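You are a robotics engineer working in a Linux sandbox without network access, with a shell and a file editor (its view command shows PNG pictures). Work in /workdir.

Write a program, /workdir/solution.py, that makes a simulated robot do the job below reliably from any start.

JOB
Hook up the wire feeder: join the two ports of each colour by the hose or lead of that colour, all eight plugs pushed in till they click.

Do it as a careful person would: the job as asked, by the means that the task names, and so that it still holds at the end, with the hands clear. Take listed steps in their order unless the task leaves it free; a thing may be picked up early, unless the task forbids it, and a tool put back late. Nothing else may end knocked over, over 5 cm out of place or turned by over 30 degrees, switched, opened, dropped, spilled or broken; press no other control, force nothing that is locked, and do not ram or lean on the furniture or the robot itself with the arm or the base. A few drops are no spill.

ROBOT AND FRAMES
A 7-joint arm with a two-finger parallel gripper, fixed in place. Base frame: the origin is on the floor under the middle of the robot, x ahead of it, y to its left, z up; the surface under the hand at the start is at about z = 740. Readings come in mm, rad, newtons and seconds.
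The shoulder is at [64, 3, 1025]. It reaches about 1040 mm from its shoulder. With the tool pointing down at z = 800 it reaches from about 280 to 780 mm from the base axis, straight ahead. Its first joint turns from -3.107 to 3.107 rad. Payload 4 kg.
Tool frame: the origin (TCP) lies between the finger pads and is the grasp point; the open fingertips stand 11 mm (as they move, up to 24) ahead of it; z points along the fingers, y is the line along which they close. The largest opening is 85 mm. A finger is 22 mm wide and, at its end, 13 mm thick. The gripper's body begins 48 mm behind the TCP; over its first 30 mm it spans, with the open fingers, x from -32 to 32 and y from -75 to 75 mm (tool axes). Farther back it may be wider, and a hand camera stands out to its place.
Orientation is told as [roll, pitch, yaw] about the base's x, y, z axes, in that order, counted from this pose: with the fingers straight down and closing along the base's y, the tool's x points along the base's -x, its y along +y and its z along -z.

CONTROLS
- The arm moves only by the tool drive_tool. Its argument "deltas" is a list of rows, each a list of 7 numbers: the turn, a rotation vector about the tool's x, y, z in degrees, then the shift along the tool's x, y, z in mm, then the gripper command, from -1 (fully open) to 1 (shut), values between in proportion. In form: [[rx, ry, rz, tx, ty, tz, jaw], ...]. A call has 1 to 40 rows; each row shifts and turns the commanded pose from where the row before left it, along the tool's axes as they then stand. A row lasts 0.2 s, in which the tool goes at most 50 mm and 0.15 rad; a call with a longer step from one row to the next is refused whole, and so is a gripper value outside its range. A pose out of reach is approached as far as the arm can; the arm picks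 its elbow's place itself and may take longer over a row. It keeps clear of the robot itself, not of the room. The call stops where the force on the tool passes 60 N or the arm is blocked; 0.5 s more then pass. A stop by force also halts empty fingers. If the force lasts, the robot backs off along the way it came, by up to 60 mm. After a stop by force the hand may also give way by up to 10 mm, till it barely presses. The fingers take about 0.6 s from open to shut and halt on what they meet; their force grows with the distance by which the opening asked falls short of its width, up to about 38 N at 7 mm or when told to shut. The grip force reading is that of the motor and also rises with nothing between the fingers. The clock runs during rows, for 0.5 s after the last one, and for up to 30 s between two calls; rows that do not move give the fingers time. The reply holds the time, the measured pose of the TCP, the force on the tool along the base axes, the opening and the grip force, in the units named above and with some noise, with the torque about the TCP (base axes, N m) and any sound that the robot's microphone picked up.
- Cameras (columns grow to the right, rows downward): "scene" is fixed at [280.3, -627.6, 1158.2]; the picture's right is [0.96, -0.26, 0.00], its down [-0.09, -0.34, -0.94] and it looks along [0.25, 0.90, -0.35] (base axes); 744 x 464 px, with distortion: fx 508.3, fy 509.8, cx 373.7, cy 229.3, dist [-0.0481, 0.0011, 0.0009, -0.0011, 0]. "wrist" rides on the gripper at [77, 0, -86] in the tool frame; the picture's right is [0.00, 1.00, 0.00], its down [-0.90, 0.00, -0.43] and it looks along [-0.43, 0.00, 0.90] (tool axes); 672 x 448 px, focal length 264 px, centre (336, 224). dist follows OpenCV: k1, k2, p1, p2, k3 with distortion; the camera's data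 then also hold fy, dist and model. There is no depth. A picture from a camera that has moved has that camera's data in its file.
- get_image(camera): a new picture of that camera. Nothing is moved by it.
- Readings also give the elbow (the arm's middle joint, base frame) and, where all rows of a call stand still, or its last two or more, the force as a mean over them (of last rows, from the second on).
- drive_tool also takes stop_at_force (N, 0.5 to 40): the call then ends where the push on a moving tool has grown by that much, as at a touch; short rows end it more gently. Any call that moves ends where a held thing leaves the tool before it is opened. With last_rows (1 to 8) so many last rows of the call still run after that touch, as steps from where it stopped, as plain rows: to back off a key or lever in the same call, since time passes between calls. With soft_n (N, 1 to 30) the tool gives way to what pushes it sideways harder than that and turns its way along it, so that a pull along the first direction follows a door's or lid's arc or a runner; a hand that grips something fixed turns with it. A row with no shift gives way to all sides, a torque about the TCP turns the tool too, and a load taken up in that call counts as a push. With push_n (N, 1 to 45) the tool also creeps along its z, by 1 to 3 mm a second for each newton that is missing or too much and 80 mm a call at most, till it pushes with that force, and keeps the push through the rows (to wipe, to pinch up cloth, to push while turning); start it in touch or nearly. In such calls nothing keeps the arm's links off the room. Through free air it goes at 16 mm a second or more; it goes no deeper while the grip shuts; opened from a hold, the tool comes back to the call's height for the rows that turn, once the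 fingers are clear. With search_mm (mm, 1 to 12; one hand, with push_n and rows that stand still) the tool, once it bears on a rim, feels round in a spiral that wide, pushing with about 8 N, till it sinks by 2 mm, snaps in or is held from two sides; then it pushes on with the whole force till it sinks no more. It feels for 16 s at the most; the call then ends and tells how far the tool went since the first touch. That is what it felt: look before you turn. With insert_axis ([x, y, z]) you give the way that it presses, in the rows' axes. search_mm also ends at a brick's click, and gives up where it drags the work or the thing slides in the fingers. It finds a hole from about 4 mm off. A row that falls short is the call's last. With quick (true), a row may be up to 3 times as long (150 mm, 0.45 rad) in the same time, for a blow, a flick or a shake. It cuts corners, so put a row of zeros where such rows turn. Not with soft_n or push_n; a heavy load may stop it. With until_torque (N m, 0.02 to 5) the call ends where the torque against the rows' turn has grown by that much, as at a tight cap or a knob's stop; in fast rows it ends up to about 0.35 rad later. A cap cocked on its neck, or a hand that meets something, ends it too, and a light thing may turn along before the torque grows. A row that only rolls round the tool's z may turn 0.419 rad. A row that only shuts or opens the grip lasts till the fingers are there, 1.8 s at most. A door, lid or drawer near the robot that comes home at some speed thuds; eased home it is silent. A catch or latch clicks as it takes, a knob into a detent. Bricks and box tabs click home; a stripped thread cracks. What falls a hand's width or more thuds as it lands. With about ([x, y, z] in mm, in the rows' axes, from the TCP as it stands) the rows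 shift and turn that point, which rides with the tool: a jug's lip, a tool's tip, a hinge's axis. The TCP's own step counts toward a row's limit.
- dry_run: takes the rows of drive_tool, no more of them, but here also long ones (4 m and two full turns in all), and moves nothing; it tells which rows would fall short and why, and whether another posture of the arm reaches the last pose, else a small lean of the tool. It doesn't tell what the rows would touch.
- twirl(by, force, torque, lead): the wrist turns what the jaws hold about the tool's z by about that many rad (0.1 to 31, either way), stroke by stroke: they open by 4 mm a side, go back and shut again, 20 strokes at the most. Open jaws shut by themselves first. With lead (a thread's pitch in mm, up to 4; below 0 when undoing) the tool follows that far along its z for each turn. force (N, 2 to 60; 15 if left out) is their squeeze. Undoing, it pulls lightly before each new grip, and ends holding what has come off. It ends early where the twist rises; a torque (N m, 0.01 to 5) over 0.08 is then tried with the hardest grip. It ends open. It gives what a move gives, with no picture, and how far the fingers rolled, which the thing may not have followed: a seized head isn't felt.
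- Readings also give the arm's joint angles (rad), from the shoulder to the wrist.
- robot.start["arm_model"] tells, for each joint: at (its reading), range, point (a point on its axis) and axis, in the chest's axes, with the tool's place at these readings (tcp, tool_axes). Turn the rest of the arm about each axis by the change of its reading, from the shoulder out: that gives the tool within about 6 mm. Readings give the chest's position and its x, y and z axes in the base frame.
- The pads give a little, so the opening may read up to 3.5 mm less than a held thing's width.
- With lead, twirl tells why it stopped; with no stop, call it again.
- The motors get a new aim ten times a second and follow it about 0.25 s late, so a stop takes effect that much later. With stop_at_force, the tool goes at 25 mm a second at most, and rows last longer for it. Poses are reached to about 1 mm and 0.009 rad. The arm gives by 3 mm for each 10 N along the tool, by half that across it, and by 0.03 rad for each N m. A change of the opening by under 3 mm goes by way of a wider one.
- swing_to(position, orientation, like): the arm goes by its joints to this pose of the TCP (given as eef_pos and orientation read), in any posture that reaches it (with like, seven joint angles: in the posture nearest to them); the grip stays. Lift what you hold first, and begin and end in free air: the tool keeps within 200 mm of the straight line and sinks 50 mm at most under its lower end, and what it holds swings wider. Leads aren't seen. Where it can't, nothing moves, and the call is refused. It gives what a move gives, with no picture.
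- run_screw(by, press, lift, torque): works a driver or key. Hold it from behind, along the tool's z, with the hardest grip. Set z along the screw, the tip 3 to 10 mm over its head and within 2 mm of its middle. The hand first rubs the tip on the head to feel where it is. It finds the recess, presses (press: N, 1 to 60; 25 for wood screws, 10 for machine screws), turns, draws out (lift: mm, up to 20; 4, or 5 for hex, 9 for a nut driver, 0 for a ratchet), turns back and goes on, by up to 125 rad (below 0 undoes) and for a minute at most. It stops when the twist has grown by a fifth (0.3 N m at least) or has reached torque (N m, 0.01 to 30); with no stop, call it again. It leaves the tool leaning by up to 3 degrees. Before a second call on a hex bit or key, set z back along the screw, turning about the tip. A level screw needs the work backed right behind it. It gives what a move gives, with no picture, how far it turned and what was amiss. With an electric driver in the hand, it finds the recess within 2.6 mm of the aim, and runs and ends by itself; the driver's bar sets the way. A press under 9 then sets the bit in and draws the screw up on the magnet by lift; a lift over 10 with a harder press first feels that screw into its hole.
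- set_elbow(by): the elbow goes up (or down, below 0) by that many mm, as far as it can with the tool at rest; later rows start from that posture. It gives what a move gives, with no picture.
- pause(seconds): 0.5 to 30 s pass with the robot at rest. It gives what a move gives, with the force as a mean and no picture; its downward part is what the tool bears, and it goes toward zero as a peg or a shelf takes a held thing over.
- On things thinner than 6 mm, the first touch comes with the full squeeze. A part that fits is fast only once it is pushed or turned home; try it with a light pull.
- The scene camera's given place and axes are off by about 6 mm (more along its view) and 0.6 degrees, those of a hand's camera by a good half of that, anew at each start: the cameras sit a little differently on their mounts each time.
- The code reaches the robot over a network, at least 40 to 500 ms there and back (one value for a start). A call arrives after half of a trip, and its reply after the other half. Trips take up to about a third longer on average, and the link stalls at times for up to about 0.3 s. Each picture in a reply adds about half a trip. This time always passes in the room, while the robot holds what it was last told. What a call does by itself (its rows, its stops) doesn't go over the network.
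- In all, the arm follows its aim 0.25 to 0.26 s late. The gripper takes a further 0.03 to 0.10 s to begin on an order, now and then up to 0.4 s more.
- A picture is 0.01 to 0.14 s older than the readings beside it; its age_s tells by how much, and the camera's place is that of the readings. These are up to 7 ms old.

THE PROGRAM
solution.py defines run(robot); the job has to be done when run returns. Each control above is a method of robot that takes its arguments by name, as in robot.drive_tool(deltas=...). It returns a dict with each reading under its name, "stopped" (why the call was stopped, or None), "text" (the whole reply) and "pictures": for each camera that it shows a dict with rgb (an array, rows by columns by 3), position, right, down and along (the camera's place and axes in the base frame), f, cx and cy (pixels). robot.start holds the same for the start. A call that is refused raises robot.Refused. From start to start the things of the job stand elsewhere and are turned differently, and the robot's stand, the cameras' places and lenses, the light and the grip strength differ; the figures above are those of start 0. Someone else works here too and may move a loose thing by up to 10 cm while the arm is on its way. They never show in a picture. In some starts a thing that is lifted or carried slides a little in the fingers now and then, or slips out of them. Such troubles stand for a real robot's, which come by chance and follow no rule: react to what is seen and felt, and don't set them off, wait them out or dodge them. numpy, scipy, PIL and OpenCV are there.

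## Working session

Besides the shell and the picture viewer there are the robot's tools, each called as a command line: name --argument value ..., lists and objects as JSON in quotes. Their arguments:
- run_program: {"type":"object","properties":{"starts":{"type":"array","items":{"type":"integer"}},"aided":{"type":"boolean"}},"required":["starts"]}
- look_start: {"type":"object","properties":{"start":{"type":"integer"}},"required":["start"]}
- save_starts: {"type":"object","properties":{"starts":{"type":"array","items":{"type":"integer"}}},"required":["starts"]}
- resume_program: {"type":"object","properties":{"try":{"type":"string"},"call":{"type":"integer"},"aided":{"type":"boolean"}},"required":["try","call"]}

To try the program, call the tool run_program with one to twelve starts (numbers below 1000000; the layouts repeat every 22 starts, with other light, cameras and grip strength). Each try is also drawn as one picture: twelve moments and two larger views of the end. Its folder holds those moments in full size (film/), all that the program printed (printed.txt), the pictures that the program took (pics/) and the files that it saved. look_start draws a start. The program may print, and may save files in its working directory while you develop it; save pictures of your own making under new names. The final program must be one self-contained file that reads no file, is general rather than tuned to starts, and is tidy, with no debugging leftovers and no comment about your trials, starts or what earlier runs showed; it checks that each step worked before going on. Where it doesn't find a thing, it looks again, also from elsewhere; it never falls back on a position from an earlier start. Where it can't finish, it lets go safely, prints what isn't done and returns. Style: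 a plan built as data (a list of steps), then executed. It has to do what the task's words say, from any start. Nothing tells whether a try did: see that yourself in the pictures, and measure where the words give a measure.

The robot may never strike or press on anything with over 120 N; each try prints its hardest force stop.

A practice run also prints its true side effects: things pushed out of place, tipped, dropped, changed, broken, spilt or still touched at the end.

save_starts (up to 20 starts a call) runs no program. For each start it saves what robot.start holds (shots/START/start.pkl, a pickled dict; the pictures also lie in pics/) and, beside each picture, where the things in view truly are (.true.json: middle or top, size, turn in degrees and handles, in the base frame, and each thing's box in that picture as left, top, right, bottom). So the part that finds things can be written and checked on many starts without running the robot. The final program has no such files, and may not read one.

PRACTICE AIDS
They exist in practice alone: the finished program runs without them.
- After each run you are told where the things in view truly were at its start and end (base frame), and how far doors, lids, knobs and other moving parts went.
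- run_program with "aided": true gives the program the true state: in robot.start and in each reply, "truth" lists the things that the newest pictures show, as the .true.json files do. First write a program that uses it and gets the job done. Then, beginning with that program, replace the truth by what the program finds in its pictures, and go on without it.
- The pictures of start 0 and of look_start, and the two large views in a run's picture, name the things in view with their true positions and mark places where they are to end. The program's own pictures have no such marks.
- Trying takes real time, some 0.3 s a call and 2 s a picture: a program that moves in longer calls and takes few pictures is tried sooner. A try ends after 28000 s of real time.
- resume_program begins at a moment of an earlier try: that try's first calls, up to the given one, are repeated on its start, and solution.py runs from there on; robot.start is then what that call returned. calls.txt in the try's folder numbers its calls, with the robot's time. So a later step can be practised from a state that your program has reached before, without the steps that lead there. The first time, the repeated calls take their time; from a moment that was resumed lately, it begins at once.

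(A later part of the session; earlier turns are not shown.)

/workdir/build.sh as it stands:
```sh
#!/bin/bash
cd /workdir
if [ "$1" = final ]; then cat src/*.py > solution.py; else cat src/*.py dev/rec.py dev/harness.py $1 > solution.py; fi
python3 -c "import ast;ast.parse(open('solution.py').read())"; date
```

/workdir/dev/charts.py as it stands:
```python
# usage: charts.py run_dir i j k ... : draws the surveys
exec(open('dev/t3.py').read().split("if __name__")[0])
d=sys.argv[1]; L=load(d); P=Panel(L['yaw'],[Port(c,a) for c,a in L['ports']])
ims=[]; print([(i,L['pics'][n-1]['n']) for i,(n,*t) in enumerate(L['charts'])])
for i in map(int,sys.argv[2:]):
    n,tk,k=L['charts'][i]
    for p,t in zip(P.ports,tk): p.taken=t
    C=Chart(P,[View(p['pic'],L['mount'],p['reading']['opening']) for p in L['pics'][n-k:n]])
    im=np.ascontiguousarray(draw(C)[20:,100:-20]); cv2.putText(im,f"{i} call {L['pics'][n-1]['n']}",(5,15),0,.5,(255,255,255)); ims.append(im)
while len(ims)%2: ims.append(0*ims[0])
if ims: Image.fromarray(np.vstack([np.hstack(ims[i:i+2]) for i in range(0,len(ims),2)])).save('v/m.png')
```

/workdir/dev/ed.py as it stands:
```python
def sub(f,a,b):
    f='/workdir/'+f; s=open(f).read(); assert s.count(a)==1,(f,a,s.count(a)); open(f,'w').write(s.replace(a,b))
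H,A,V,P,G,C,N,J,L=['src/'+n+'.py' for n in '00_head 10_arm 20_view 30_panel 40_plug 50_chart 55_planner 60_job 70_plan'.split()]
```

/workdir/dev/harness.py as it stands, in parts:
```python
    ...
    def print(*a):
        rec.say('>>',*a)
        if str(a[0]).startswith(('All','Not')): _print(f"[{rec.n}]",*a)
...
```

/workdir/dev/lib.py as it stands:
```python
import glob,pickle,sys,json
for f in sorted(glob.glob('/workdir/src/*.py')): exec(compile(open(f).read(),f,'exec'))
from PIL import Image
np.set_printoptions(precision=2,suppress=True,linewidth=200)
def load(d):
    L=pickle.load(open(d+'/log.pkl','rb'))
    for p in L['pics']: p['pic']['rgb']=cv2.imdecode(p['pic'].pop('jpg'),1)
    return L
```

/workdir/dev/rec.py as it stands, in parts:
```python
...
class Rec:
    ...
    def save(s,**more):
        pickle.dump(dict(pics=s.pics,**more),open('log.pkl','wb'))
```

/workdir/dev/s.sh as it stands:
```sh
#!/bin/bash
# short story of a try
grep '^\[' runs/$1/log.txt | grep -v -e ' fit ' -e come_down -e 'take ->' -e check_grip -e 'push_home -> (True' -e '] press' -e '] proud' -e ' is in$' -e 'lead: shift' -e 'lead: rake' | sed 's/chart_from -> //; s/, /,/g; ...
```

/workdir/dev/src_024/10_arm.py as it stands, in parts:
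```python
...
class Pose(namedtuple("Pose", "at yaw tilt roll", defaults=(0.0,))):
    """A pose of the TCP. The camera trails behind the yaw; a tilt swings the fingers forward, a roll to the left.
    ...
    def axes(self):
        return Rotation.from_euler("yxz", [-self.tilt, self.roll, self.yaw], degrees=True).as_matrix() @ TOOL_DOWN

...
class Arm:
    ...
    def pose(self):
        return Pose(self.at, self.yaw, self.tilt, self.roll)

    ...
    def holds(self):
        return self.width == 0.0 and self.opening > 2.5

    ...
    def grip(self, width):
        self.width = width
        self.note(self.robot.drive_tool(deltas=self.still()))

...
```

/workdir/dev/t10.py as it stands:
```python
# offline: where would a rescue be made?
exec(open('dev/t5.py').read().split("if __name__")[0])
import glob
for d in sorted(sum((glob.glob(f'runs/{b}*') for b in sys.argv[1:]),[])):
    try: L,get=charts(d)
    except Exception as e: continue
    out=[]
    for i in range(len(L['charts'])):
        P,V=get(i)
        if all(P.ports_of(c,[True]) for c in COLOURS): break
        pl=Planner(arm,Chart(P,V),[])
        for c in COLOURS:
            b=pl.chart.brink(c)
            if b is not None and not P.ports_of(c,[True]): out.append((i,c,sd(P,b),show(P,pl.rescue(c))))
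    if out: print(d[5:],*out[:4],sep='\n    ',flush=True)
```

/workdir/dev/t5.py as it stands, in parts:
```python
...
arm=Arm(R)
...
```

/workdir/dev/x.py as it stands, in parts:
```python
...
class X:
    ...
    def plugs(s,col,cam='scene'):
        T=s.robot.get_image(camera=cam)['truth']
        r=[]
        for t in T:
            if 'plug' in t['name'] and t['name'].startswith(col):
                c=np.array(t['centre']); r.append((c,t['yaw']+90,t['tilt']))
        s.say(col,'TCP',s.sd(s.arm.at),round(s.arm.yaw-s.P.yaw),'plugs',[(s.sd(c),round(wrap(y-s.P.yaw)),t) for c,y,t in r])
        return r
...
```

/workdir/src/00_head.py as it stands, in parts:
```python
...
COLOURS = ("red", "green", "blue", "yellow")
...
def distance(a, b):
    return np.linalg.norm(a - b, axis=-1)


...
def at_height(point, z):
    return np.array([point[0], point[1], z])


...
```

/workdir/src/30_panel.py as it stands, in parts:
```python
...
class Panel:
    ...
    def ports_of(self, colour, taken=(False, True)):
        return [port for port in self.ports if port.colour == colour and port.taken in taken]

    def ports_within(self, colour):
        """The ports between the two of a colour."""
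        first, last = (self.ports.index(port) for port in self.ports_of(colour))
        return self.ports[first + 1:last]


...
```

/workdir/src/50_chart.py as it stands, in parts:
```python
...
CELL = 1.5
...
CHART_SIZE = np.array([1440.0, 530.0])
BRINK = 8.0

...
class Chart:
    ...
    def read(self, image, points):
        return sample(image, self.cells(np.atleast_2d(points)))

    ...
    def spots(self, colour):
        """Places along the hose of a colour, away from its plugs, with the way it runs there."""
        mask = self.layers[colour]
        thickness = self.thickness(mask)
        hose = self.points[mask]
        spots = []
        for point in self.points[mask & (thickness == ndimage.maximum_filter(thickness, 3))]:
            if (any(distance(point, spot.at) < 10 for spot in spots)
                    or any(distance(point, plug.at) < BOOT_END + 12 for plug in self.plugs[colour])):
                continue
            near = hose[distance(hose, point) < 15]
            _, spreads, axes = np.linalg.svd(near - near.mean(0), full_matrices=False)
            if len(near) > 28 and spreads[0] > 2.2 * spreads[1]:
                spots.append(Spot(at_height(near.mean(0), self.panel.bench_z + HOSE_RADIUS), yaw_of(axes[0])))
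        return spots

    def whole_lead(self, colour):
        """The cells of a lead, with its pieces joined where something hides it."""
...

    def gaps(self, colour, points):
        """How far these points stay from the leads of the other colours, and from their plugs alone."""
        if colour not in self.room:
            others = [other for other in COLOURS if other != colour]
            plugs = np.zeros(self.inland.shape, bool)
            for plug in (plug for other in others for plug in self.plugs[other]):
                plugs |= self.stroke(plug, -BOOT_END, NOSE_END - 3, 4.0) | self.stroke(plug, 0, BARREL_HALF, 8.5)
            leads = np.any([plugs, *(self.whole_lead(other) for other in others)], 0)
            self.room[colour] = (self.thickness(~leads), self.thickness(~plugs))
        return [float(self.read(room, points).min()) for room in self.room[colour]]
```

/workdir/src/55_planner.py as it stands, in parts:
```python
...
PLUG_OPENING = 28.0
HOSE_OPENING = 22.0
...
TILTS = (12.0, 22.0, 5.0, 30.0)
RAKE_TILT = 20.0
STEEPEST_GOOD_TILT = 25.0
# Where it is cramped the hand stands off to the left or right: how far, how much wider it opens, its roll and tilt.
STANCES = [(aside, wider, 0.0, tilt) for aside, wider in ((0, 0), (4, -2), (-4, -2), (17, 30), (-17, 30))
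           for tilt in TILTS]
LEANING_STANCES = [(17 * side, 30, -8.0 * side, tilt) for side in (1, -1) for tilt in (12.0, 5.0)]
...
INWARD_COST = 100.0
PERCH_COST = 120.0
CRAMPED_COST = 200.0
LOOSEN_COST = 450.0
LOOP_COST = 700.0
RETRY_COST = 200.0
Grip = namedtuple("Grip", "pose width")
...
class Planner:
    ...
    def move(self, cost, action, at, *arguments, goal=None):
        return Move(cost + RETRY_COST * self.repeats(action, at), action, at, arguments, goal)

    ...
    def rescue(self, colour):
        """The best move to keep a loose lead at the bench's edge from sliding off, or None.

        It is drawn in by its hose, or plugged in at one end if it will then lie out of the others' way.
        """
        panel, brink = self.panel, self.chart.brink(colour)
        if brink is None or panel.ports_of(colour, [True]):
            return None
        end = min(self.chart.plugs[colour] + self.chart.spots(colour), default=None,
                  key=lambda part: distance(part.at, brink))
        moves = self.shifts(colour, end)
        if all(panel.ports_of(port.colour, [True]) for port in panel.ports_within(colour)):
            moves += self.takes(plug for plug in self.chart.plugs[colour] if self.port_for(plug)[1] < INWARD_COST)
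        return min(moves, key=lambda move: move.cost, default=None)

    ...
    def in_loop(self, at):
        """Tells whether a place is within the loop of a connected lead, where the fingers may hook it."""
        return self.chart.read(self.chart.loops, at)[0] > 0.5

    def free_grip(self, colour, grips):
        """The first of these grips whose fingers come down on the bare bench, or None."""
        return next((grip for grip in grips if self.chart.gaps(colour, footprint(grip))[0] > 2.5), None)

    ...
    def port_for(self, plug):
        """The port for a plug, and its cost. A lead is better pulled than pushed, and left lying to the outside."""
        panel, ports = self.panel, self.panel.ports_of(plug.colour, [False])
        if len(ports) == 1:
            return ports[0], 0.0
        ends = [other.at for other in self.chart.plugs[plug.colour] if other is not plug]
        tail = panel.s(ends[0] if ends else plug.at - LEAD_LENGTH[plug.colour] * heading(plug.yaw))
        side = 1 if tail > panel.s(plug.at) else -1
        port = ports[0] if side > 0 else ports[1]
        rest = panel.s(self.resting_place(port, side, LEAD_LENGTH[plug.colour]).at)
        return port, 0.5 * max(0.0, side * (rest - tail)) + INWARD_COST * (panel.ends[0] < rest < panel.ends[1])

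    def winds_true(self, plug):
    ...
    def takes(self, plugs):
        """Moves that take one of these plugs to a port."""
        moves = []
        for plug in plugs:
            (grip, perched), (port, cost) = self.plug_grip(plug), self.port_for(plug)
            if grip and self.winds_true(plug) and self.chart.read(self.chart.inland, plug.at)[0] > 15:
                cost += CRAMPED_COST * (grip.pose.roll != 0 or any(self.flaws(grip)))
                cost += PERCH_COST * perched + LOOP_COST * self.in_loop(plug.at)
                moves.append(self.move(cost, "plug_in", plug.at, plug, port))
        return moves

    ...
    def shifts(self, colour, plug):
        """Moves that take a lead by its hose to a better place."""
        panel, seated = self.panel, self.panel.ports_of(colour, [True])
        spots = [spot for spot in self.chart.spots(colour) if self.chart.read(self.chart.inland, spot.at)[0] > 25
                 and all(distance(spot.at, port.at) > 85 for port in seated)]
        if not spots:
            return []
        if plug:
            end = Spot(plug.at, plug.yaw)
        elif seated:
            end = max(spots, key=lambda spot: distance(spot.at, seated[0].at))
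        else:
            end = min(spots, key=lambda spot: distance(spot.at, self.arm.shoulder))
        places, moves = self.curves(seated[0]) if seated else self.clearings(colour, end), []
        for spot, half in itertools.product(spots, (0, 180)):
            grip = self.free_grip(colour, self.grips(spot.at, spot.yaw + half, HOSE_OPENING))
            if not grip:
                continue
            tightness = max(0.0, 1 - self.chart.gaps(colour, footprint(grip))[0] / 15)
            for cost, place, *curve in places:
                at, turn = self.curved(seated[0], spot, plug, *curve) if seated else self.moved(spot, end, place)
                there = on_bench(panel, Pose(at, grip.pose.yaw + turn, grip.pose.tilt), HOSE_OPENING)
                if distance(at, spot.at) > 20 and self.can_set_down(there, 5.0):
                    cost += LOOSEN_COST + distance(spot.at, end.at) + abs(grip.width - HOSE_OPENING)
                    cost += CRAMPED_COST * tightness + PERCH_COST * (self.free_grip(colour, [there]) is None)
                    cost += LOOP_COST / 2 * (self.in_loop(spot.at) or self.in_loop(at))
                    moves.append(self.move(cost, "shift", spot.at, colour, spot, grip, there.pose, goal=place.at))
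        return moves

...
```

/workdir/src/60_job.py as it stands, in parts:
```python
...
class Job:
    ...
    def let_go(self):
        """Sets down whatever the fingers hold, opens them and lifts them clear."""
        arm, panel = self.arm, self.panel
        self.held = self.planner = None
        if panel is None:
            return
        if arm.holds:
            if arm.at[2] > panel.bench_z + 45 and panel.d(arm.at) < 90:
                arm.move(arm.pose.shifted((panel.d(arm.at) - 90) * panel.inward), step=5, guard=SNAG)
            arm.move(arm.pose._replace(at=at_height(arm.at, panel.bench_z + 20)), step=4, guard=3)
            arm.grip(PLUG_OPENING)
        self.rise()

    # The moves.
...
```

View /workdir/v/m.png

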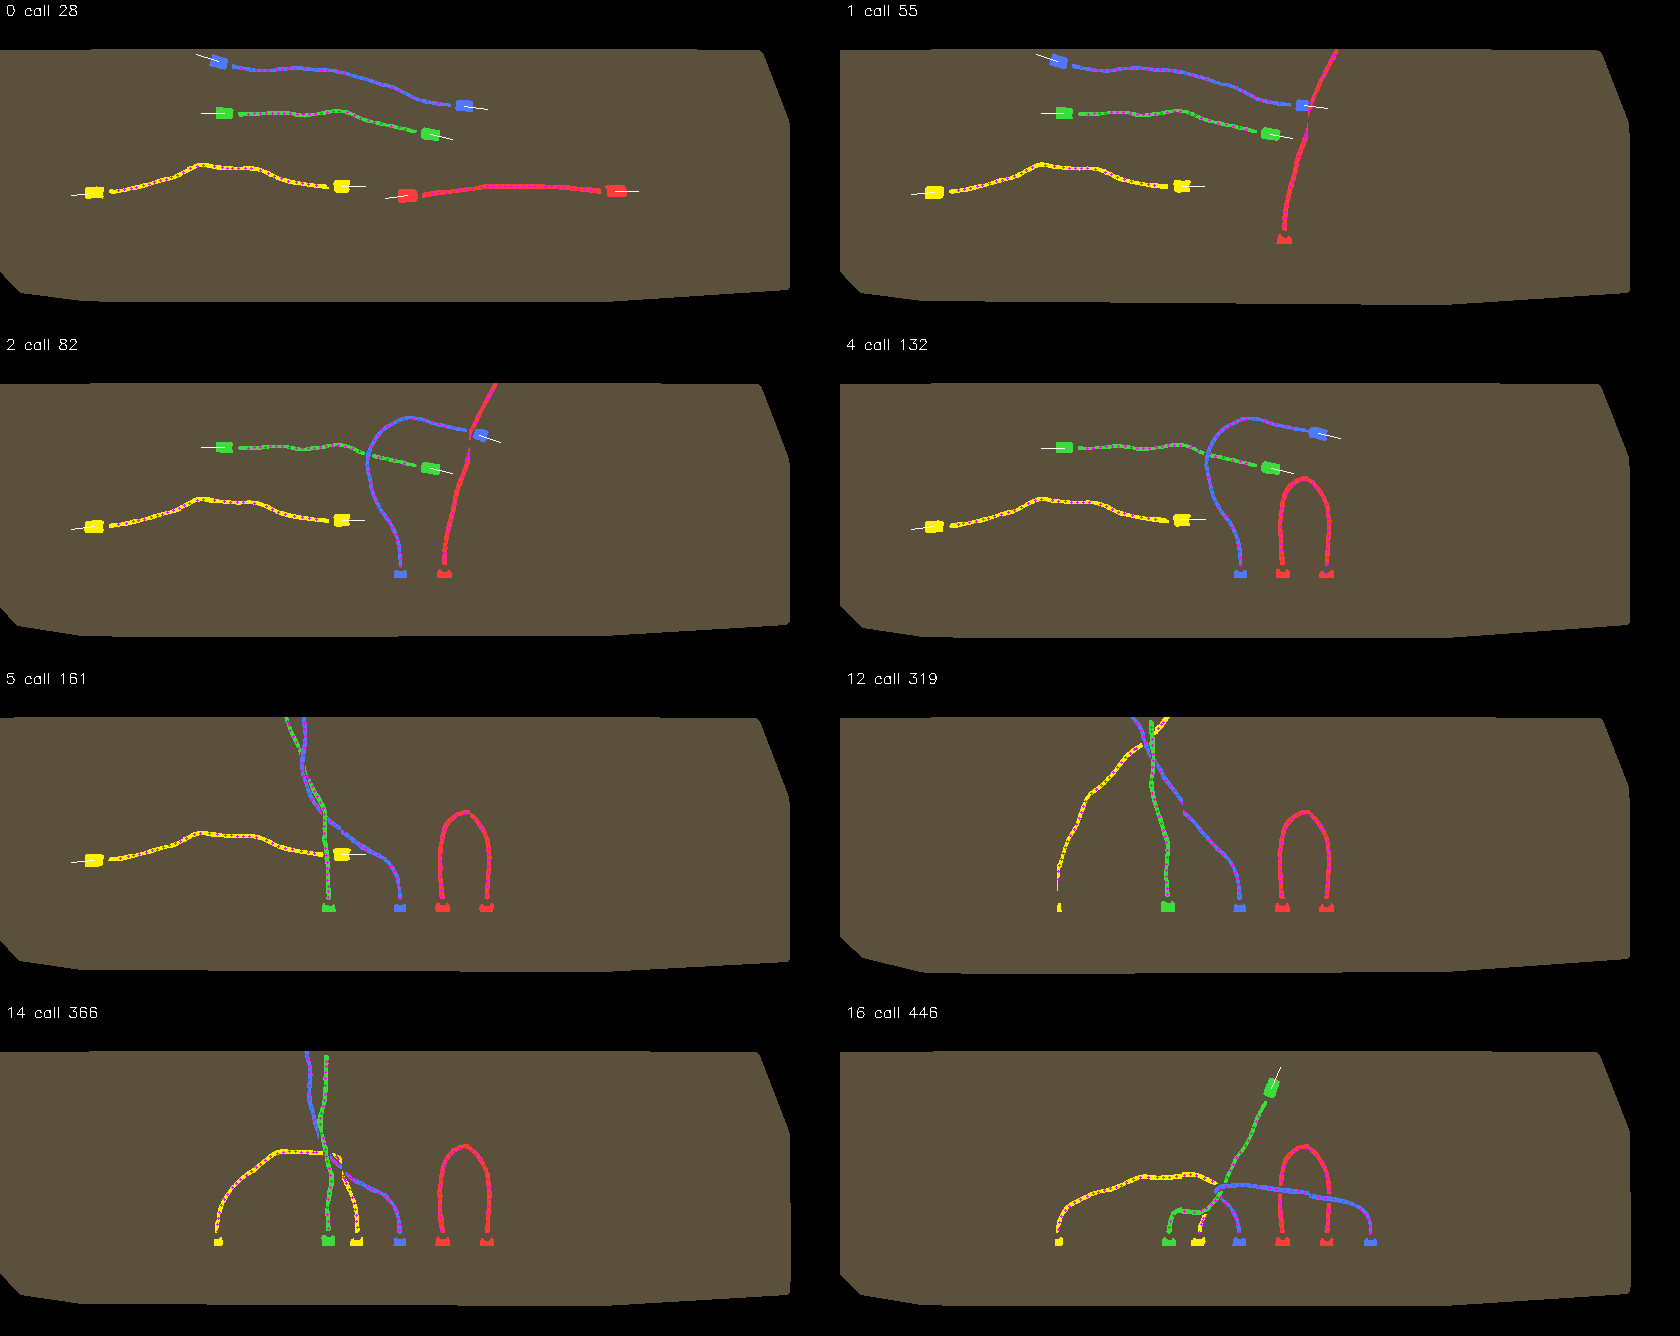

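```bash
cd /workdir && sed -n 346,361p runs/026_start107/log.txt | cut -c1-140;  dev/s.sh 026_start121 200 | grep -v -e measure -e hold | cut -c1-120 | sed -n 13,52p; python3 dev/charts.py runs/026_start121 7 8 9 10 12 15
```

```text
   255 530.1 drive 1  p[480.4, 166.8, 765.8] o[0.3, -12.1, 39.4] F[-0.1, 1.1, 0.7] w3.7 q6=-0.375 q7=-0.517 
   256 535.1 drive 30 stop_at_force=8.0 p[512.6, 147.2, 800.7] o[-0.1, -11.8, 74.3] F[2.8, 5.1, -4.0] w2.5 q6=-0.752 q7=0.323 stopped in row
[256 535s] >> connect: the lead has slipped out of the fingers
   257 536.7 drive 9 stop_at_force=8.0 p[513.1, 150.6, 809.7] o[0.3, -11.4, 74.9] F[3.7, 5.3, -5.1] w2.5 q6=-0.792 q7=0.344 stopped in row 5
   258 538.2 drive 4 stop_at_force=8.0 p[518.9, 157.2, 801.4] o[0.1, -11.6, 74.8] F[-0.8, -1.0, 1.0] w2.5 q6=-0.778 q7=0.332 
   259 540.2 drive 9 stop_at_force=8.0 p[519.7, 158.1, 820.9] o[0.2, -11.4, 74.9] F[1.8, 3.9, -5.1] w2.5 q6=-0.827 q7=0.353 stopped in row 7
   260 541.7 drive 4 stop_at_force=8.0 p[523.3, 164.8, 811.9] o[0.1, -11.6, 74.8] F[-0.5, -0.6, -0.3] w2.5 q6=-0.81 q7=0.339 
   261 543.6 drive 7 stop_at_force=8.0 p[522.9, 165.5, 828.4] o[0.2, -11.4, 74.9] F[1.6, 2.2, -5.0] w2.5 q6=-0.85 q7=0.354 stopped in row 6:
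   262 545.1 drive 4 stop_at_force=8.0 p[527.3, 168.8, 817.0] o[0.1, -11.6, 74.9] F[-0.4, -0.7, -0.4] w2.5 q6=-0.829 q7=0.346 
   263 547.0 drive 6 stop_at_force=8.0 p[526.2, 170.4, 832.3] o[0.0, -11.7, 74.8] F[1.2, 2.7, -5.2] w2.5 q6=-0.855 q7=0.353 stopped in row 6
   264 548.6 drive 5 stop_at_force=8.0 p[529.0, 176.5, 820.8] o[0.0, -11.9, 74.8] F[-0.6, -0.1, 0.3] w2.5 q6=-0.833 q7=0.337 
   265 550.3 drive 5 stop_at_force=8.0 p[528.6, 177.0, 837.9] o[0.1, -11.7, 74.8] F[1.5, 2.3, -7.4] w2.5 q6=-0.874 q7=0.353 
   266 551.6 drive 3  p[527.0, 178.5, 857.8] o[0.9, -10.6, 74.6] F[10.1, 12.9, -37.5] w2.5 q6=-0.949 q7=0.372 
   267 552.9 drive 3  p[525.2, 181.8, 858.3] o[3.0, -9.4, 74.2] F[5.5, 8.4, -25.4] w2.5 q6=-1.007 q7=0.386 stopped in row 3: the force on th
   268 555.4 drive 9  p[676.8, -22.3, 976.8] o[-0.4, 6.9, 45.1] F[-0.3, 0.6, 0.7] w84.7 q6=-1.744 q7=0.524 
   269 picture 66 wrist
[174 339s] g[(-307,181,-102)] b[(302,171,60),(-46,255,-96)] y[(75,185,90),(-300,205,-96)]
[174 339s] shift ('green',(-198,157,766),-113,22.0,'->',(-224,125,766),-90)
[196 380s] g[(-319,120,-84)] b[(301,171,60),(-47,256,-96)] y[(75,185,90),(-300,205,-96)]
[196 380s] plug_in ('green',(-319,120,749),'->',(-159,0,780))
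[224 438s] b[(302,171,60),(-47,255,-96)] y[(74,186,90),(-300,205,-96)]
[224 438s] plug_in ('yellow',(74,186,749),'->',(-28,0,780))
[251 496s] b[(302,171,60),(-46,256,-96)] y[]
[251 496s] shift ('yellow',(-47,225,765),-2,22.0,'->',(-122,191,765),65)
[262 528s] >> connect: the hand or the lead has snagged
[274 544s] b[(302,171,60)] y[]
[274 544s] shift ('yellow',(-37,192,766),6,22.0,'->',(-101,168,766),60)
[296 585s] b[(301,171,60),(-46,256,-96)] y[]
[296 585s] shift ('yellow',(-36,199,766),9,22.0,'->',(-99,178,766),55)
[307 612s] >> connect: the hand or the lead has snagged
[319 629s] b[(302,171,60)] y[]
[319 629s] shift ('yellow',(-74,258,766),98,22.0,'->',(-183,165,766),90)
[326 641s] >> connect: something is under the fingers beside the yellow hose
[336 657s] b[(302,170,60)] y[]
[336 657s] shift ('yellow',(-29,139,766),-9,22.0,'->',(-58,138,766),34)
[346 680s] >> connect: the hand or the lead has snagged
[358 696s] b[(302,171,60)] y[]
[358 696s] shift ('yellow',(-28,123,765),164,22.0,'->',(-49,125,765),211)
[369 722s] >> connect: the hand or the lead has snagged
[381 743s] b[(301,171,60),(-45,256,-96)] y[]
[381 743s] shift ('yellow',(-16,176,766),2,22.0,'->',(-81,164,766),47)
[403 780s] b[(301,171,60)] y[]
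[403 780s] shift ('yellow',(-82,256,766),98,22.0,'->',(-191,165,766),90)
[412 796s] >> connect: the lead has slipped out of the fingers
[422 812s] b[(302,174,60),(-41,273,-96)] y[]
[422 812s] plug_in ('blue',(302,174,749),'->',(226,0,780))
[453 869s] b[(-17,250,-120)] y[]
[453 869s] shift ('blue',(47,220,766),-107,22.0,'->',(10,165,766),-90)
[472 907s] b[(-61,174,-102)] y[]
[472 907s] plug_in ('blue',(-61,174,749),'->',(30,0,780))
[502 967s] reseat ('yellow',np.float64(1))
[517 995s] y[]
[517 995s] shift ('yellow',(114,272,766),-12,22.0,'->',(-223,165,766),90)
[540 1051s] y[(-217,166,-84)]
[540 1051s] plug_in ('yellow',(-217,166,749),'->',(-239,0,780))
[571 1110s] >> All eight plugs are in.
[(0, 28), (1, 55), (2, 77), (3, 104), (4, 131), (5, 153), (6, 174), (7, 196), (8, 224), (9, 251), (10, 274), (11, 296), (12, 319), (13, 336), (14, 358), (15, 381), (16, 403), (17, 422), (18, 453), (19, 472), (20, 517), (21, 540)]
```

View /workdir/v/m.png

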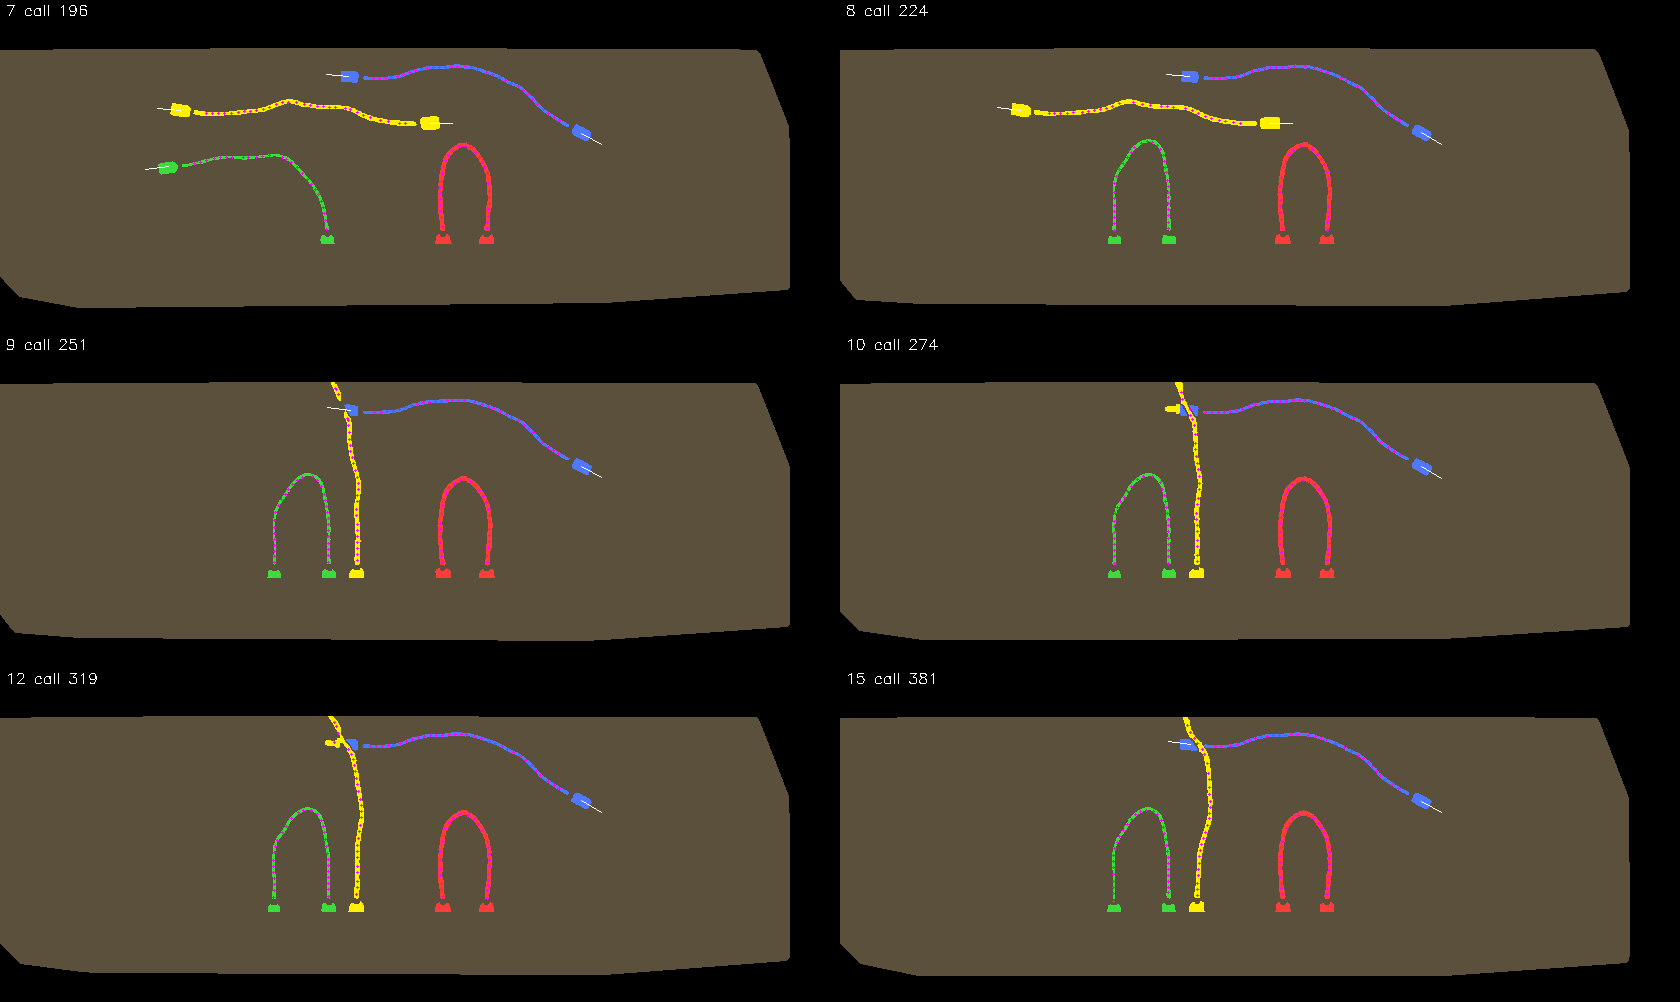

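```bash
cd /workdir && cat > dev/t12.py <<'EOF'
# after the first plug of a lead is in: is the other in sight, and how many moves till it is in?
import re,glob,sys,ast,collections
t=collections.defaultdict(list)
for f in sorted(sum((glob.glob(f'runs/{b}_start*/log.txt') for b in sys.argv[1:]),[])):
    ls=[l for l in open(f) if l.startswith('[') and re.search(r'\] (chart_from|shift|plug_in|push_home -> \(True)',l)]
    st={}; cur=None
    for l in ls:
        m=re.search(r"\] (plug_in|shift) (.*)",l)
        if m:
            a=ast.literal_eval(m[2]); c=a[0][0]; cur=(c,a[3][0]) if m[1]=='plug_in' else cur
            if c in st: st[c]['n']+=1
        elif 'push_home' in l and cur[0] not in st: st[cur[0]]=dict(port=round(cur[1],-1),seen=None,n=0)
        elif 'chart_from' in l:
            for c in st:
                if st[c]['seen'] is None: st[c]['seen']=c+'[]' not in l
    for c,v in st.items(): t[c,v['port']].append((v['seen'],v['n'],f[5:-8].replace('_start',':')))
for k in sorted(t):
    v=t[k]; print(k,len(v),'unseen',sum(not x[0] for x in v),'moves',sorted(collections.Counter(x[1] for x in v).items()),[x[2] for x in v if x[1]>4])
EOF
python3 dev/t12.py 020 021 022 023 024 025 026
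```

```text
('b', 30) 56 unseen 49 moves [(1, 7), (2, 49)] []
('b', 230) 17 unseen 0 moves [(0, 1), (1, 11), (2, 4), (3, 1)] []
('g', -160) 16 unseen 2 moves [(1, 5), (2, 8), (3, 2), (9, 1)] ['021:9']
('g', -90) 59 unseen 11 moves [(1, 35), (2, 19), (3, 3), (4, 1), (18, 1)] ['026:107']
('r', 90) 49 unseen 5 moves [(1, 22), (2, 17), (3, 8), (4, 2)] []
('r', 170) 25 unseen 0 moves [(1, 3), (2, 9), (3, 8), (5, 2), (6, 1), (11, 1), (15, 1)] ['021:3', '023:46', '024:83', '025:104', '026:109']
('y', -240) 19 unseen 6 moves [(1, 11), (2, 6), (3, 2)] []
('y', -30) 55 unseen 46 moves [(1, 8), (2, 36), (3, 6), (4, 1), (7, 1), (8, 2), (10, 1)] ['025:71', '025:77', '025:93', '026:121']
```

```bash
cd /workdir && cat > /tmp/e.py <<'EOF'
exec(open('dev/ed.py').read())
sub(C,'BRINK = 8.0','BRINK = 3.0')
sub(C,'''            if len(near) > 28 and spreads[0] > 2.2 * spreads[1]:
''','''            if len(near) > 28 and spreads[0] > 2.2 * spreads[1] and np.ptp(near @ axes[0]) > 25:
''')
sub(C,'''    def gaps(self, colour, points):
''','''    def crossed(self, colour, start, end):
        """The colours of the other leads that lie on a straight way."""
        way = np.linspace(start, end, int(distance(start, end) / CELL) + 2)
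        return {other for other in COLOURS if other != colour and self.read(self.whole_lead(other), way).max() > 0.5}

    def lying_on(self, colour):
        """The colours of the other leads that hide a part of a lead."""
        hidden = self.whole_lead(colour) & ~self.layers[colour]
        return {other for other in COLOURS if np.sum(hidden & self.layers[other]) > 4}

    def gaps(self, colour, points):
''')
sub(N,'''        """The best move to keep a loose lead at the bench's edge from sliding off, or None.

        It is drawn in by its hose, or plugged in at one end if it will then lie out of the others' way.
        """
        panel, brink = self.panel, self.chart.brink(colour)
''','''        """The best move to keep a loose lead at the bench's edge from sliding off, or None.

        It is drawn in by its hose, or plugged in at one end if it will then lie out of the others' way.
        """
        def out_of_the_way(plug):
            port, cost = self.port_for(plug)
            return cost < INWARD_COST and not self.chart.crossed(colour, plug.at, port.at)

        panel, brink = self.panel, self.chart.brink(colour)
''')
sub(N,'''            moves += self.takes(plug for plug in self.chart.plugs[colour] if self.port_for(plug)[1] < INWARD_COST)
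''','''            moves += self.takes(filter(out_of_the_way, self.chart.plugs[colour]))
''')
sub(N,'''        """The port for a plug, and its cost. A lead is better pulled than pushed, and left lying to the outside."""
        panel, ports = self.panel, self.panel.ports_of(plug.colour, [False])
''','''        """The port for a plug, and its cost.

        A lead is better pulled than pushed, better left lying to the outside, and not carried back over one that lies
        on it. A long one swings straight out from its port, and has to be pinched there to be brought back.
        """
        panel, chart, ports = self.panel, self.chart, self.panel.ports_of(plug.colour, [False])
''')
sub(N,'''        ends = [other.at for other in self.chart.plugs[plug.colour] if other is not plug]
''','''        ends = [other.at for other in chart.plugs[plug.colour] if other is not plug]
''')
sub(N,'''        return port, 0.5 * max(0.0, side * (rest - tail)) + INWARD_COST * (panel.ends[0] < rest < panel.ends[1])
''','''        cost = 0.5 * max(0.0, side * (rest - tail)) + INWARD_COST * (panel.ends[0] < rest < panel.ends[1])
        cost += TANGLE_COST * bool(chart.lying_on(plug.colour) & chart.crossed(plug.colour, plug.at, port.at))
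        pinch = Grip(Pose(port.at - (FAR_PINCH + 30) * panel.inward, panel.yaw, 0.0), HOSE_OPENING)
        return port, cost + TANGLE_COST * bool(panel.ports_within(plug.colour) and not self.free_grip(plug.colour, [pinch]))
''')
sub(N,'''LOOSEN_COST = 450.0
''','''TANGLE_COST = 250.0
LOOSEN_COST = 450.0
''')
sub(N,'''RAKE_TILT = 20.0
''','''RAKE_TILT = 20.0
# How far from its port a hose is pinched at least; and at least, to lift an end of it back over the bench's edge.
NEAR_PINCH = 85.0
FAR_PINCH = 232.0
''')
sub(N,'''        spots = [spot for spot in self.chart.spots(colour) if self.chart.read(self.chart.inland, spot.at)[0] > 25
                 and all(distance(spot.at, port.at) > 85 for port in seated)]
''','''        least = NEAR_PINCH if plug or self.chart.brink(colour) is None else FAR_PINCH
        spots = [spot for spot in self.chart.spots(colour) if self.chart.read(self.chart.inland, spot.at)[0] > 25
                 and all(distance(spot.at, port.at) > least for port in seated)]
''')
sub(J,'''            arm.move(arm.pose._replace(at=at_height(arm.at, panel.bench_z + 20)), step=4, guard=3)
            arm.grip(PLUG_OPENING)
''','''            arm.move(arm.pose._replace(at=at_height(arm.at, panel.bench_z + 20)), step=4, guard=3)
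        if arm.width == 0.0:
            arm.grip(PLUG_OPENING)
''')
sub(A,'self.opening > 2.5','self.opening > 1.5')
EOF
python3 /tmp/e.py && ./build.sh && python3 dev/t10.py 026_start107 025_start104 025_start90 024_start71 | cut -c1-150; python3 dev/t5.py 025_start71:6 025_start71:7 025_start71:13 026_start121:8 026_start121:9 026_start121:12 026_start107:4
```

```text
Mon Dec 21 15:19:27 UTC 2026
024_start71
    (1, 'yellow', (-285, 296), (578, 'shift', (-171, 256), (-110, 12.0, 22.0, (-207, 181), -105)))
    (2, 'blue', (-44, 298), (574, 'shift', (60, 271), (72, 12.0, 22.0, (56, 197), 72)))
    (5, 'blue', (311, 296), (645, 'shift', (150, 254), (-81, 12.0, 22.0, (89, 138), -81)))
    (6, 'blue', (310, 296), (0, 'plug_in', (-49, 283), (12.0, 28.0, 0.0, False, False)))
025_start90
    (3, 'yellow', (-50, 296), (514, 'shift', (-96, 271), (109, 12.0, 22.0, (-83, 205), 100)))
025_start71:6 [0, 1, 1, 0, 0, 1, 1, 0] [0, 1, 1, 0, 0, 1, 1, 0]
   blue (0, 'plug_in', (-47, 248), (12.0, 28.0, 0.0, False, False)) 0.3
   yellow (111, 'plug_in', (-343, 246), (12.0, 28.0, 0.0, False, False)) 0.2
025_start71:7 [0, 1, 1, 1, 0, 1, 1, 0] [0, 1, 1, 1, 0, 1, 1, 0]
   blue (100, 'plug_in', (320, 182), (12.0, 28.0, 0.0, False, False)) 0.1
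   yellow None 0.2
025_start71:13 [0, 1, 1, 1, 0, 1, 1, 0] [0, 1, 1, 1, 0, 1, 1, 0]
   blue (100, 'plug_in', (320, 182), (12.0, 28.0, 0.0, False, False)) 0.2
   yellow None 0.3
026_start121:8 [0, 1, 1, 0, 0, 1, 1, 0] [0, 1, 1, 0, 0, 1, 1, 0]
   blue (1, 'plug_in', (-47, 255), (12.0, 28.0, 0.0, False, False)) 0.3
   yellow (100, 'plug_in', (-300, 205), (12.0, 28.0, 0.0, False, False)) 0.3
026_start121:9 [0, 1, 1, 1, 0, 1, 1, 0] [0, 1, 1, 1, 0, 1, 1, 0]
   blue (101, 'plug_in', (302, 171), (12.0, 28.0, 0.0, False, False)) 0.2
   yellow None 0.1
026_start121:12 [0, 1, 1, 1, 0, 1, 1, 0] [0, 1, 1, 1, 0, 1, 1, 0]
   blue (110, 'plug_in', (302, 171), (12.0, 28.0, 0.0, False, False)) 0.1
   yellow (557, 'shift', (-69, 258), (98, 12.0, 22.0, (-183, 165), 90)) 0.2
026_start107:4 [0, 0, 0, 0, 1, 1, 1, 0] [0, 0, 0, 0, 1, 1, 1, 0]
   green (100, 'plug_in', (-234, 198), (12.0, 28.0, 0.0, False, False)) 0.2
   blue (0, 'plug_in', (147, 221), (12.0, 28.0, 0.0, False, False)) 0.1
   yellow (0, 'plug_in', (-57, 91), (12.0, 28.0, 0.0, False, False)) 0.2
```

```bash
cd /workdir && cat > /tmp/e.py <<'EOF'
exec(open('dev/ed.py').read())
sub(N,'''        """The port for a plug, and its cost.

        A lead is better pulled than pushed, better left lying to the outside, and not carried back over one that lies
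        on it. A long one swings straight out from its port, and has to be pinched there to be brought back.
        """
        panel, chart, ports = self.panel, self.chart, self.panel.ports_of(plug.colour, [False])
''','''        """The port for a plug, and its cost. A lead is better pulled than pushed, and left lying to the outside."""
        panel, ports = self.panel, self.panel.ports_of(plug.colour, [False])
''')
sub(N,'''for other in chart.plugs[plug.colour] if other is not plug]''','''for other in self.chart.plugs[plug.colour] if other is not plug]''')
sub(N,'''        cost = 0.5 * max(0.0, side * (rest - tail)) + INWARD_COST * (panel.ends[0] < rest < panel.ends[1])
        cost += TANGLE_COST * bool(chart.lying_on(plug.colour) & chart.crossed(plug.colour, plug.at, port.at))
        pinch = Grip(Pose(port.at - (FAR_PINCH + 30) * panel.inward, panel.yaw, 0.0), HOSE_OPENING)
        return port, cost + TANGLE_COST * bool(panel.ports_within(plug.colour) and not self.free_grip(plug.colour, [pinch]))
''','''        return port, 0.5 * max(0.0, side * (rest - tail)) + INWARD_COST * (panel.ends[0] < rest < panel.ends[1])

    def tangles(self, plug, port):
        """In how many ways a lead gets mixed up with others if this is the first plug of it to go in.

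        It may be carried back over a lead that lies on it. An outer lead also swings straight out from the port
        and over the bench's edge, and there may be no room to pinch it and bring it back.
        """
        panel, colour = self.panel, plug.colour
        if panel.ports_of(colour, [True]):
            return 0
        pinch = Grip(Pose(port.at - (FAR_PINCH + 30) * panel.inward, panel.yaw, 0.0), HOSE_OPENING)
        return (bool(self.chart.lying_on(colour) & self.chart.crossed(colour, plug.at, port.at))
                + bool(panel.ports_within(colour) and not self.free_grip(colour, [pinch])))
''')
sub(N,'''                cost += PERCH_COST * perched + LOOP_COST * self.in_loop(plug.at)
''','''                cost += PERCH_COST * perched + TANGLE_COST * self.tangles(plug, port) + LOOP_COST * self.in_loop(plug.at)
''')
sub(N,'''                 and all(distance(spot.at, port.at) > least for port in seated)]
''','''                 and self.chart.gaps(colour, spot.at)[0] > 20
                 and all(distance(spot.at, port.at) > least for port in seated)]
''')
sub(C,''' and np.ptp(near @ axes[0]) > 25''','')
EOF
python3 /tmp/e.py && ./build.sh && python3 dev/t5.py 025_start71:6 025_start71:13 026_start121:8 026_start121:12 026_start121:16 024_start77:10 026_start107:4; for r in 100:204 109:131 137:234; do grep -B14 "^\[${r#*:} .*snagged" runs/026_start${r%:*}/log.txt | grep -e '^\[.*\(shift\|plug_in\|chart\)' -e 'stop_at_force=8' | cut -c1-150; grep '^\[.*\(shift\|plug_in\|chart\|>>\)' runs/026_start${r%:*}/log.txt | grep -B2 snagged | cut -c1-150; done
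```

```text
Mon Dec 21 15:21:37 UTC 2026
025_start71:6 [0, 1, 1, 0, 0, 1, 1, 0] [0, 1, 1, 0, 0, 1, 1, 0]
   blue (0, 'plug_in', (-47, 248), (12.0, 28.0, 0.0, False, False)) 0.2
   yellow (111, 'plug_in', (-343, 246), (12.0, 28.0, 0.0, False, False)) 0.2
025_start71:13 [0, 1, 1, 1, 0, 1, 1, 0] [0, 1, 1, 1, 0, 1, 1, 0]
   blue (100, 'plug_in', (320, 182), (12.0, 28.0, 0.0, False, False)) 0.2
   yellow None 0.1
026_start121:8 [0, 1, 1, 0, 0, 1, 1, 0] [0, 1, 1, 0, 0, 1, 1, 0]
   blue (1, 'plug_in', (-47, 255), (12.0, 28.0, 0.0, False, False)) 0.2
   yellow (100, 'plug_in', (-300, 205), (12.0, 28.0, 0.0, False, False)) 0.2
026_start121:12 [0, 1, 1, 1, 0, 1, 1, 0] [0, 1, 1, 1, 0, 1, 1, 0]
   blue (110, 'plug_in', (302, 171), (12.0, 28.0, 0.0, False, False)) 0.1
   yellow None 0.1
026_start121:16 [0, 1, 1, 1, 0, 1, 1, 0] [0, 1, 1, 1, 0, 1, 1, 0]
   blue (109, 'plug_in', (301, 171), (12.0, 28.0, 0.0, False, False)) 0.1
   yellow None 0.1
024_start77:10 [0, 1, 1, 1, 0, 1, 1, 0] [0, 1, 1, 1, 0, 1, 1, 0]
   blue (106, 'plug_in', (327, 157), (12.0, 28.0, 0.0, False, False)) 0.1
   yellow None 0.1
026_start107:4 [0, 0, 0, 0, 1, 1, 1, 0] [0, 0, 0, 0, 1, 1, 1, 0]
   green (100, 'plug_in', (-234, 198), (12.0, 28.0, 0.0, False, False)) 0.2
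   blue (0, 'plug_in', (147, 221), (12.0, 28.0, 0.0, False, False)) 0.1
   yellow (0, 'plug_in', (-57, 91), (12.0, 28.0, 0.0, False, False)) 0.2
[195 442s] chart_from -> b[(137, 72, -90)] y[(-478, 83, -84), (-104, 112, 90)]
[195 442s] shift ('blue', (203, 76, 766.0), -81, 22.0, '->', (63, 121, 766.0), -81)
   203 465.4 drive 40 stop_at_force=8.0 p[548.5, 320.2, 802.9] o[0.1, -12.1, -80.9] F[-1.5, 2.2, 0.2] w5.3 q6=-1.253 q7=-2.45 stopped in row 29: the f
   204 472.1 drive 29 stop_at_force=8.0 p[580.7, 401.1, 766.9] o[-0.3, -12.0, -81.4] F[-0.3, -0.7, 4.9] w5.3 q6=-1.438 q7=-2.372 
[195 442s] chart_from -> b[(137, 72, -90)] y[(-478, 83, -84), (-104, 112, 90)]
[195 442s] shift ('blue', (203, 76, 766.0), -81, 22.0, '->', (63, 121, 766.0), -81)
[204 472s] >> connect: the hand or the lead has snagged
[120 266s] chart_from -> r[(-56, 115, -72)] g[(-389, 25, -72), (-90, 124, 108)] b[(-5, 165, -90), (370, 172, 90)] y[(-426, 143, -78), (-63, 226, 102)]
[120 266s] shift ('red', (132, 119, 766.4), 35, 22.0, '->', (112, 134, 766.4), 60)
   130 286.9 drive 23 stop_at_force=8.0 p[358.6, 323.0, 801.8] o[0.0, -12.4, 93.3] F[0.3, 2.6, -2.1] w4.9 q6=-0.606 q7=0.086 stopped in row 15: the fo
   131 290.9 drive 16 stop_at_force=8.0 p[349.6, 326.1, 766.6] o[0.1, -11.8, 80.0] F[0.2, 0.5, 0.3] w4.9 q6=-0.419 q7=-0.284 
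[120 266s] chart_from -> r[(-56, 115, -72)] g[(-389, 25, -72), (-90, 124, 108)] b[(-5, 165, -90), (370, 172, 90)] y[(-426, 143, -78), (-63, 226, 102)]
[120 266s] shift ('red', (132, 119, 766.4), 35, 22.0, '->', (112, 134, 766.4), 60)
[131 291s] >> connect: the hand or the lead has snagged
[225 464s] chart_from -> b[(321, 185, 84)] y[]
[225 464s] shift ('yellow', (-31, 134, 766.1), -7, 22.0, '->', (-58, 132, 766.1), 37)
   233 482.9 drive 29 stop_at_force=8.0 p[524.5, 145.9, 800.6] o[-0.1, -12.3, 30.3] F[2.3, 0.1, -3.1] w4.8 q6=-0.607 q7=-0.607 stopped in row 23: the 
   234 488.5 drive 24 stop_at_force=8.0 p[516.7, 172.8, 766.4] o[-0.2, -12.0, -6.3] F[2.7, 0.3, 0.1] w4.8 q6=-0.541 q7=-1.389 
[225 464s] chart_from -> b[(321, 185, 84)] y[]
[225 464s] shift ('yellow', (-31, 134, 766.1), -7, 22.0, '->', (-58, 132, 766.1), 37)
[234 488s] >> connect: the hand or the lead has snagged
```

```bash
cd /workdir && dev/s.sh 026_start109 200 | grep -v -e measure -e hold | cut -c1-130 | sed -n 1,18p; python3 dev/charts.py runs/026_start109 0 1 2 3 4 6; cp v/m.png v/m1.png; dev/s.sh 026_start100 200 | grep -v -e measure -e hold | cut -c1-130 | sed -n 13,26p; python3 dev/charts.py runs/026_start100 7 8; python3 -c "
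from PIL import Image; import numpy as np
Image.fromarray(np.vstack([np.array(Image.open('v/m1.png')),np.array(Image.open('v/m.png'))])).save('v/m.png')"
```

```text
[28 64s] r[(73,55,-102),(378,-20,72)] g[(-347,25,-78),(-38,67,96)] b[(-4,165,-90),(369,172,90)] y[(-427,143,-78),(-63,226,102)]
[28 64s] plug_in ('red',(378,-20,749),'->',(166,0,780))
[60 137s] r[(-50,44,-54)] g[(-355,23,-78),(-48,72,96)] b[(369,172,90),(-6,166,-90)] y[(-426,143,-78),(-63,226,102)]
[60 137s] shift ('red',(10,90,765),125,22.0,'->',(23,125,765),90)
[81 182s] r[(-50,112,-72)] g[(-361,28,-72),(-66,127,114)] b[(369,172,90),(-5,165,-90)] y[(-427,143,-78),(-63,226,102)]
[81 182s] shift ('red',(108,138,766),-108,22.0,'->',(88,143,766),-100)
[100 224s] r[(-64,111,-78)] g[(-91,123,108),(-389,24,-72)] b[(370,172,90),(-4,163,-84)] y[(-427,143,-78),(-63,226,102)]
[100 224s] shift ('red',(-32,119,766),106,22.0,'->',(-38,95,766),105)
[120 266s] r[(-56,115,-72)] g[(-389,25,-72),(-90,124,108)] b[(-5,165,-90),(370,172,90)] y[(-426,143,-78),(-63,226,102)]
[120 266s] shift ('red',(132,119,766),35,22.0,'->',(112,134,766),60)
[131 291s] >> connect: the hand or the lead has snagged
[143 309s] r[(-50,134,-78)] g[(-127,119,108),(-424,18,-72)] b[(-5,165,-90),(369,172,90)] y[(-427,143,-78),(-63,226,102)]
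[143 309s] plug_in ('red',(-50,134,749),'->',(88,0,780))
[172 372s] g[(-127,119,108),(-424,16,-72)] b[(370,171,90),(-4,165,-90)] y[(-426,143,-78),(-63,226,102)]
[172 372s] plug_in ('green',(-127,119,749),'->',(-86,0,780))
[205 439s] g[(-302,189,-90)] b[(370,172,90),(-4,166,-90)] y[(-434,171,-84),(-63,226,102)]
[205 439s] plug_in ('green',(-302,189,749),'->',(-159,0,780))
[215 459s] regrip (-286,170,749)
[(0, 28), (1, 60), (2, 81), (3, 100), (4, 120), (5, 143), (6, 172), (7, 205), (8, 234), (9, 264), (10, 284), (11, 314), (12, 345), (13, 366), (14, 387)]
[149 332s] shift ('green',(-134,272,765),24,22.0,'->',(-228,204,765),83)
[169 380s] g[(-277,224,-114)] b[(137,72,-90)] y[(-478,83,-84),(-106,112,90)]
[169 380s] plug_in ('green',(-277,224,749),'->',(-159,0,780))
[195 442s] b[(137,72,-90)] y[(-478,83,-84),(-104,112,90)]
[195 442s] shift ('blue',(203,76,766),-81,22.0,'->',(63,121,766),-81)
[204 472s] >> connect: the hand or the lead has snagged
[216 492s] b[(513,61,90),(138,80,-102)] y[(-477,82,-84),(-105,113,96)]
[216 492s] shift ('blue',(234,81,766),-71,22.0,'->',(200,211,766),-71)
[239 541s] b[(450,114,66),(100,212,-102)] y[(-477,83,-84),(-104,112,90)]
[239 541s] plug_in ('blue',(100,212,749),'->',(30,0,780))
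[265 603s] b[] y[(-477,83,-84),(-104,112,90)]
[265 603s] shift ('blue',(40,265,766),173,22.0,'->',(184,165,766),90)
[287 658s] b[(303,160,90)] y[(-478,83,-84),(-105,113,96)]
[287 658s] plug_in ('blue',(303,160,749),'->',(226,0,780))
[(0, 28), (1, 47), (2, 76), (3, 98), (4, 123), (5, 149), (6, 169), (7, 195), (8, 216), (9, 239), (10, 265), (11, 287), (12, 314), (13, 346), (14, 369)]
```

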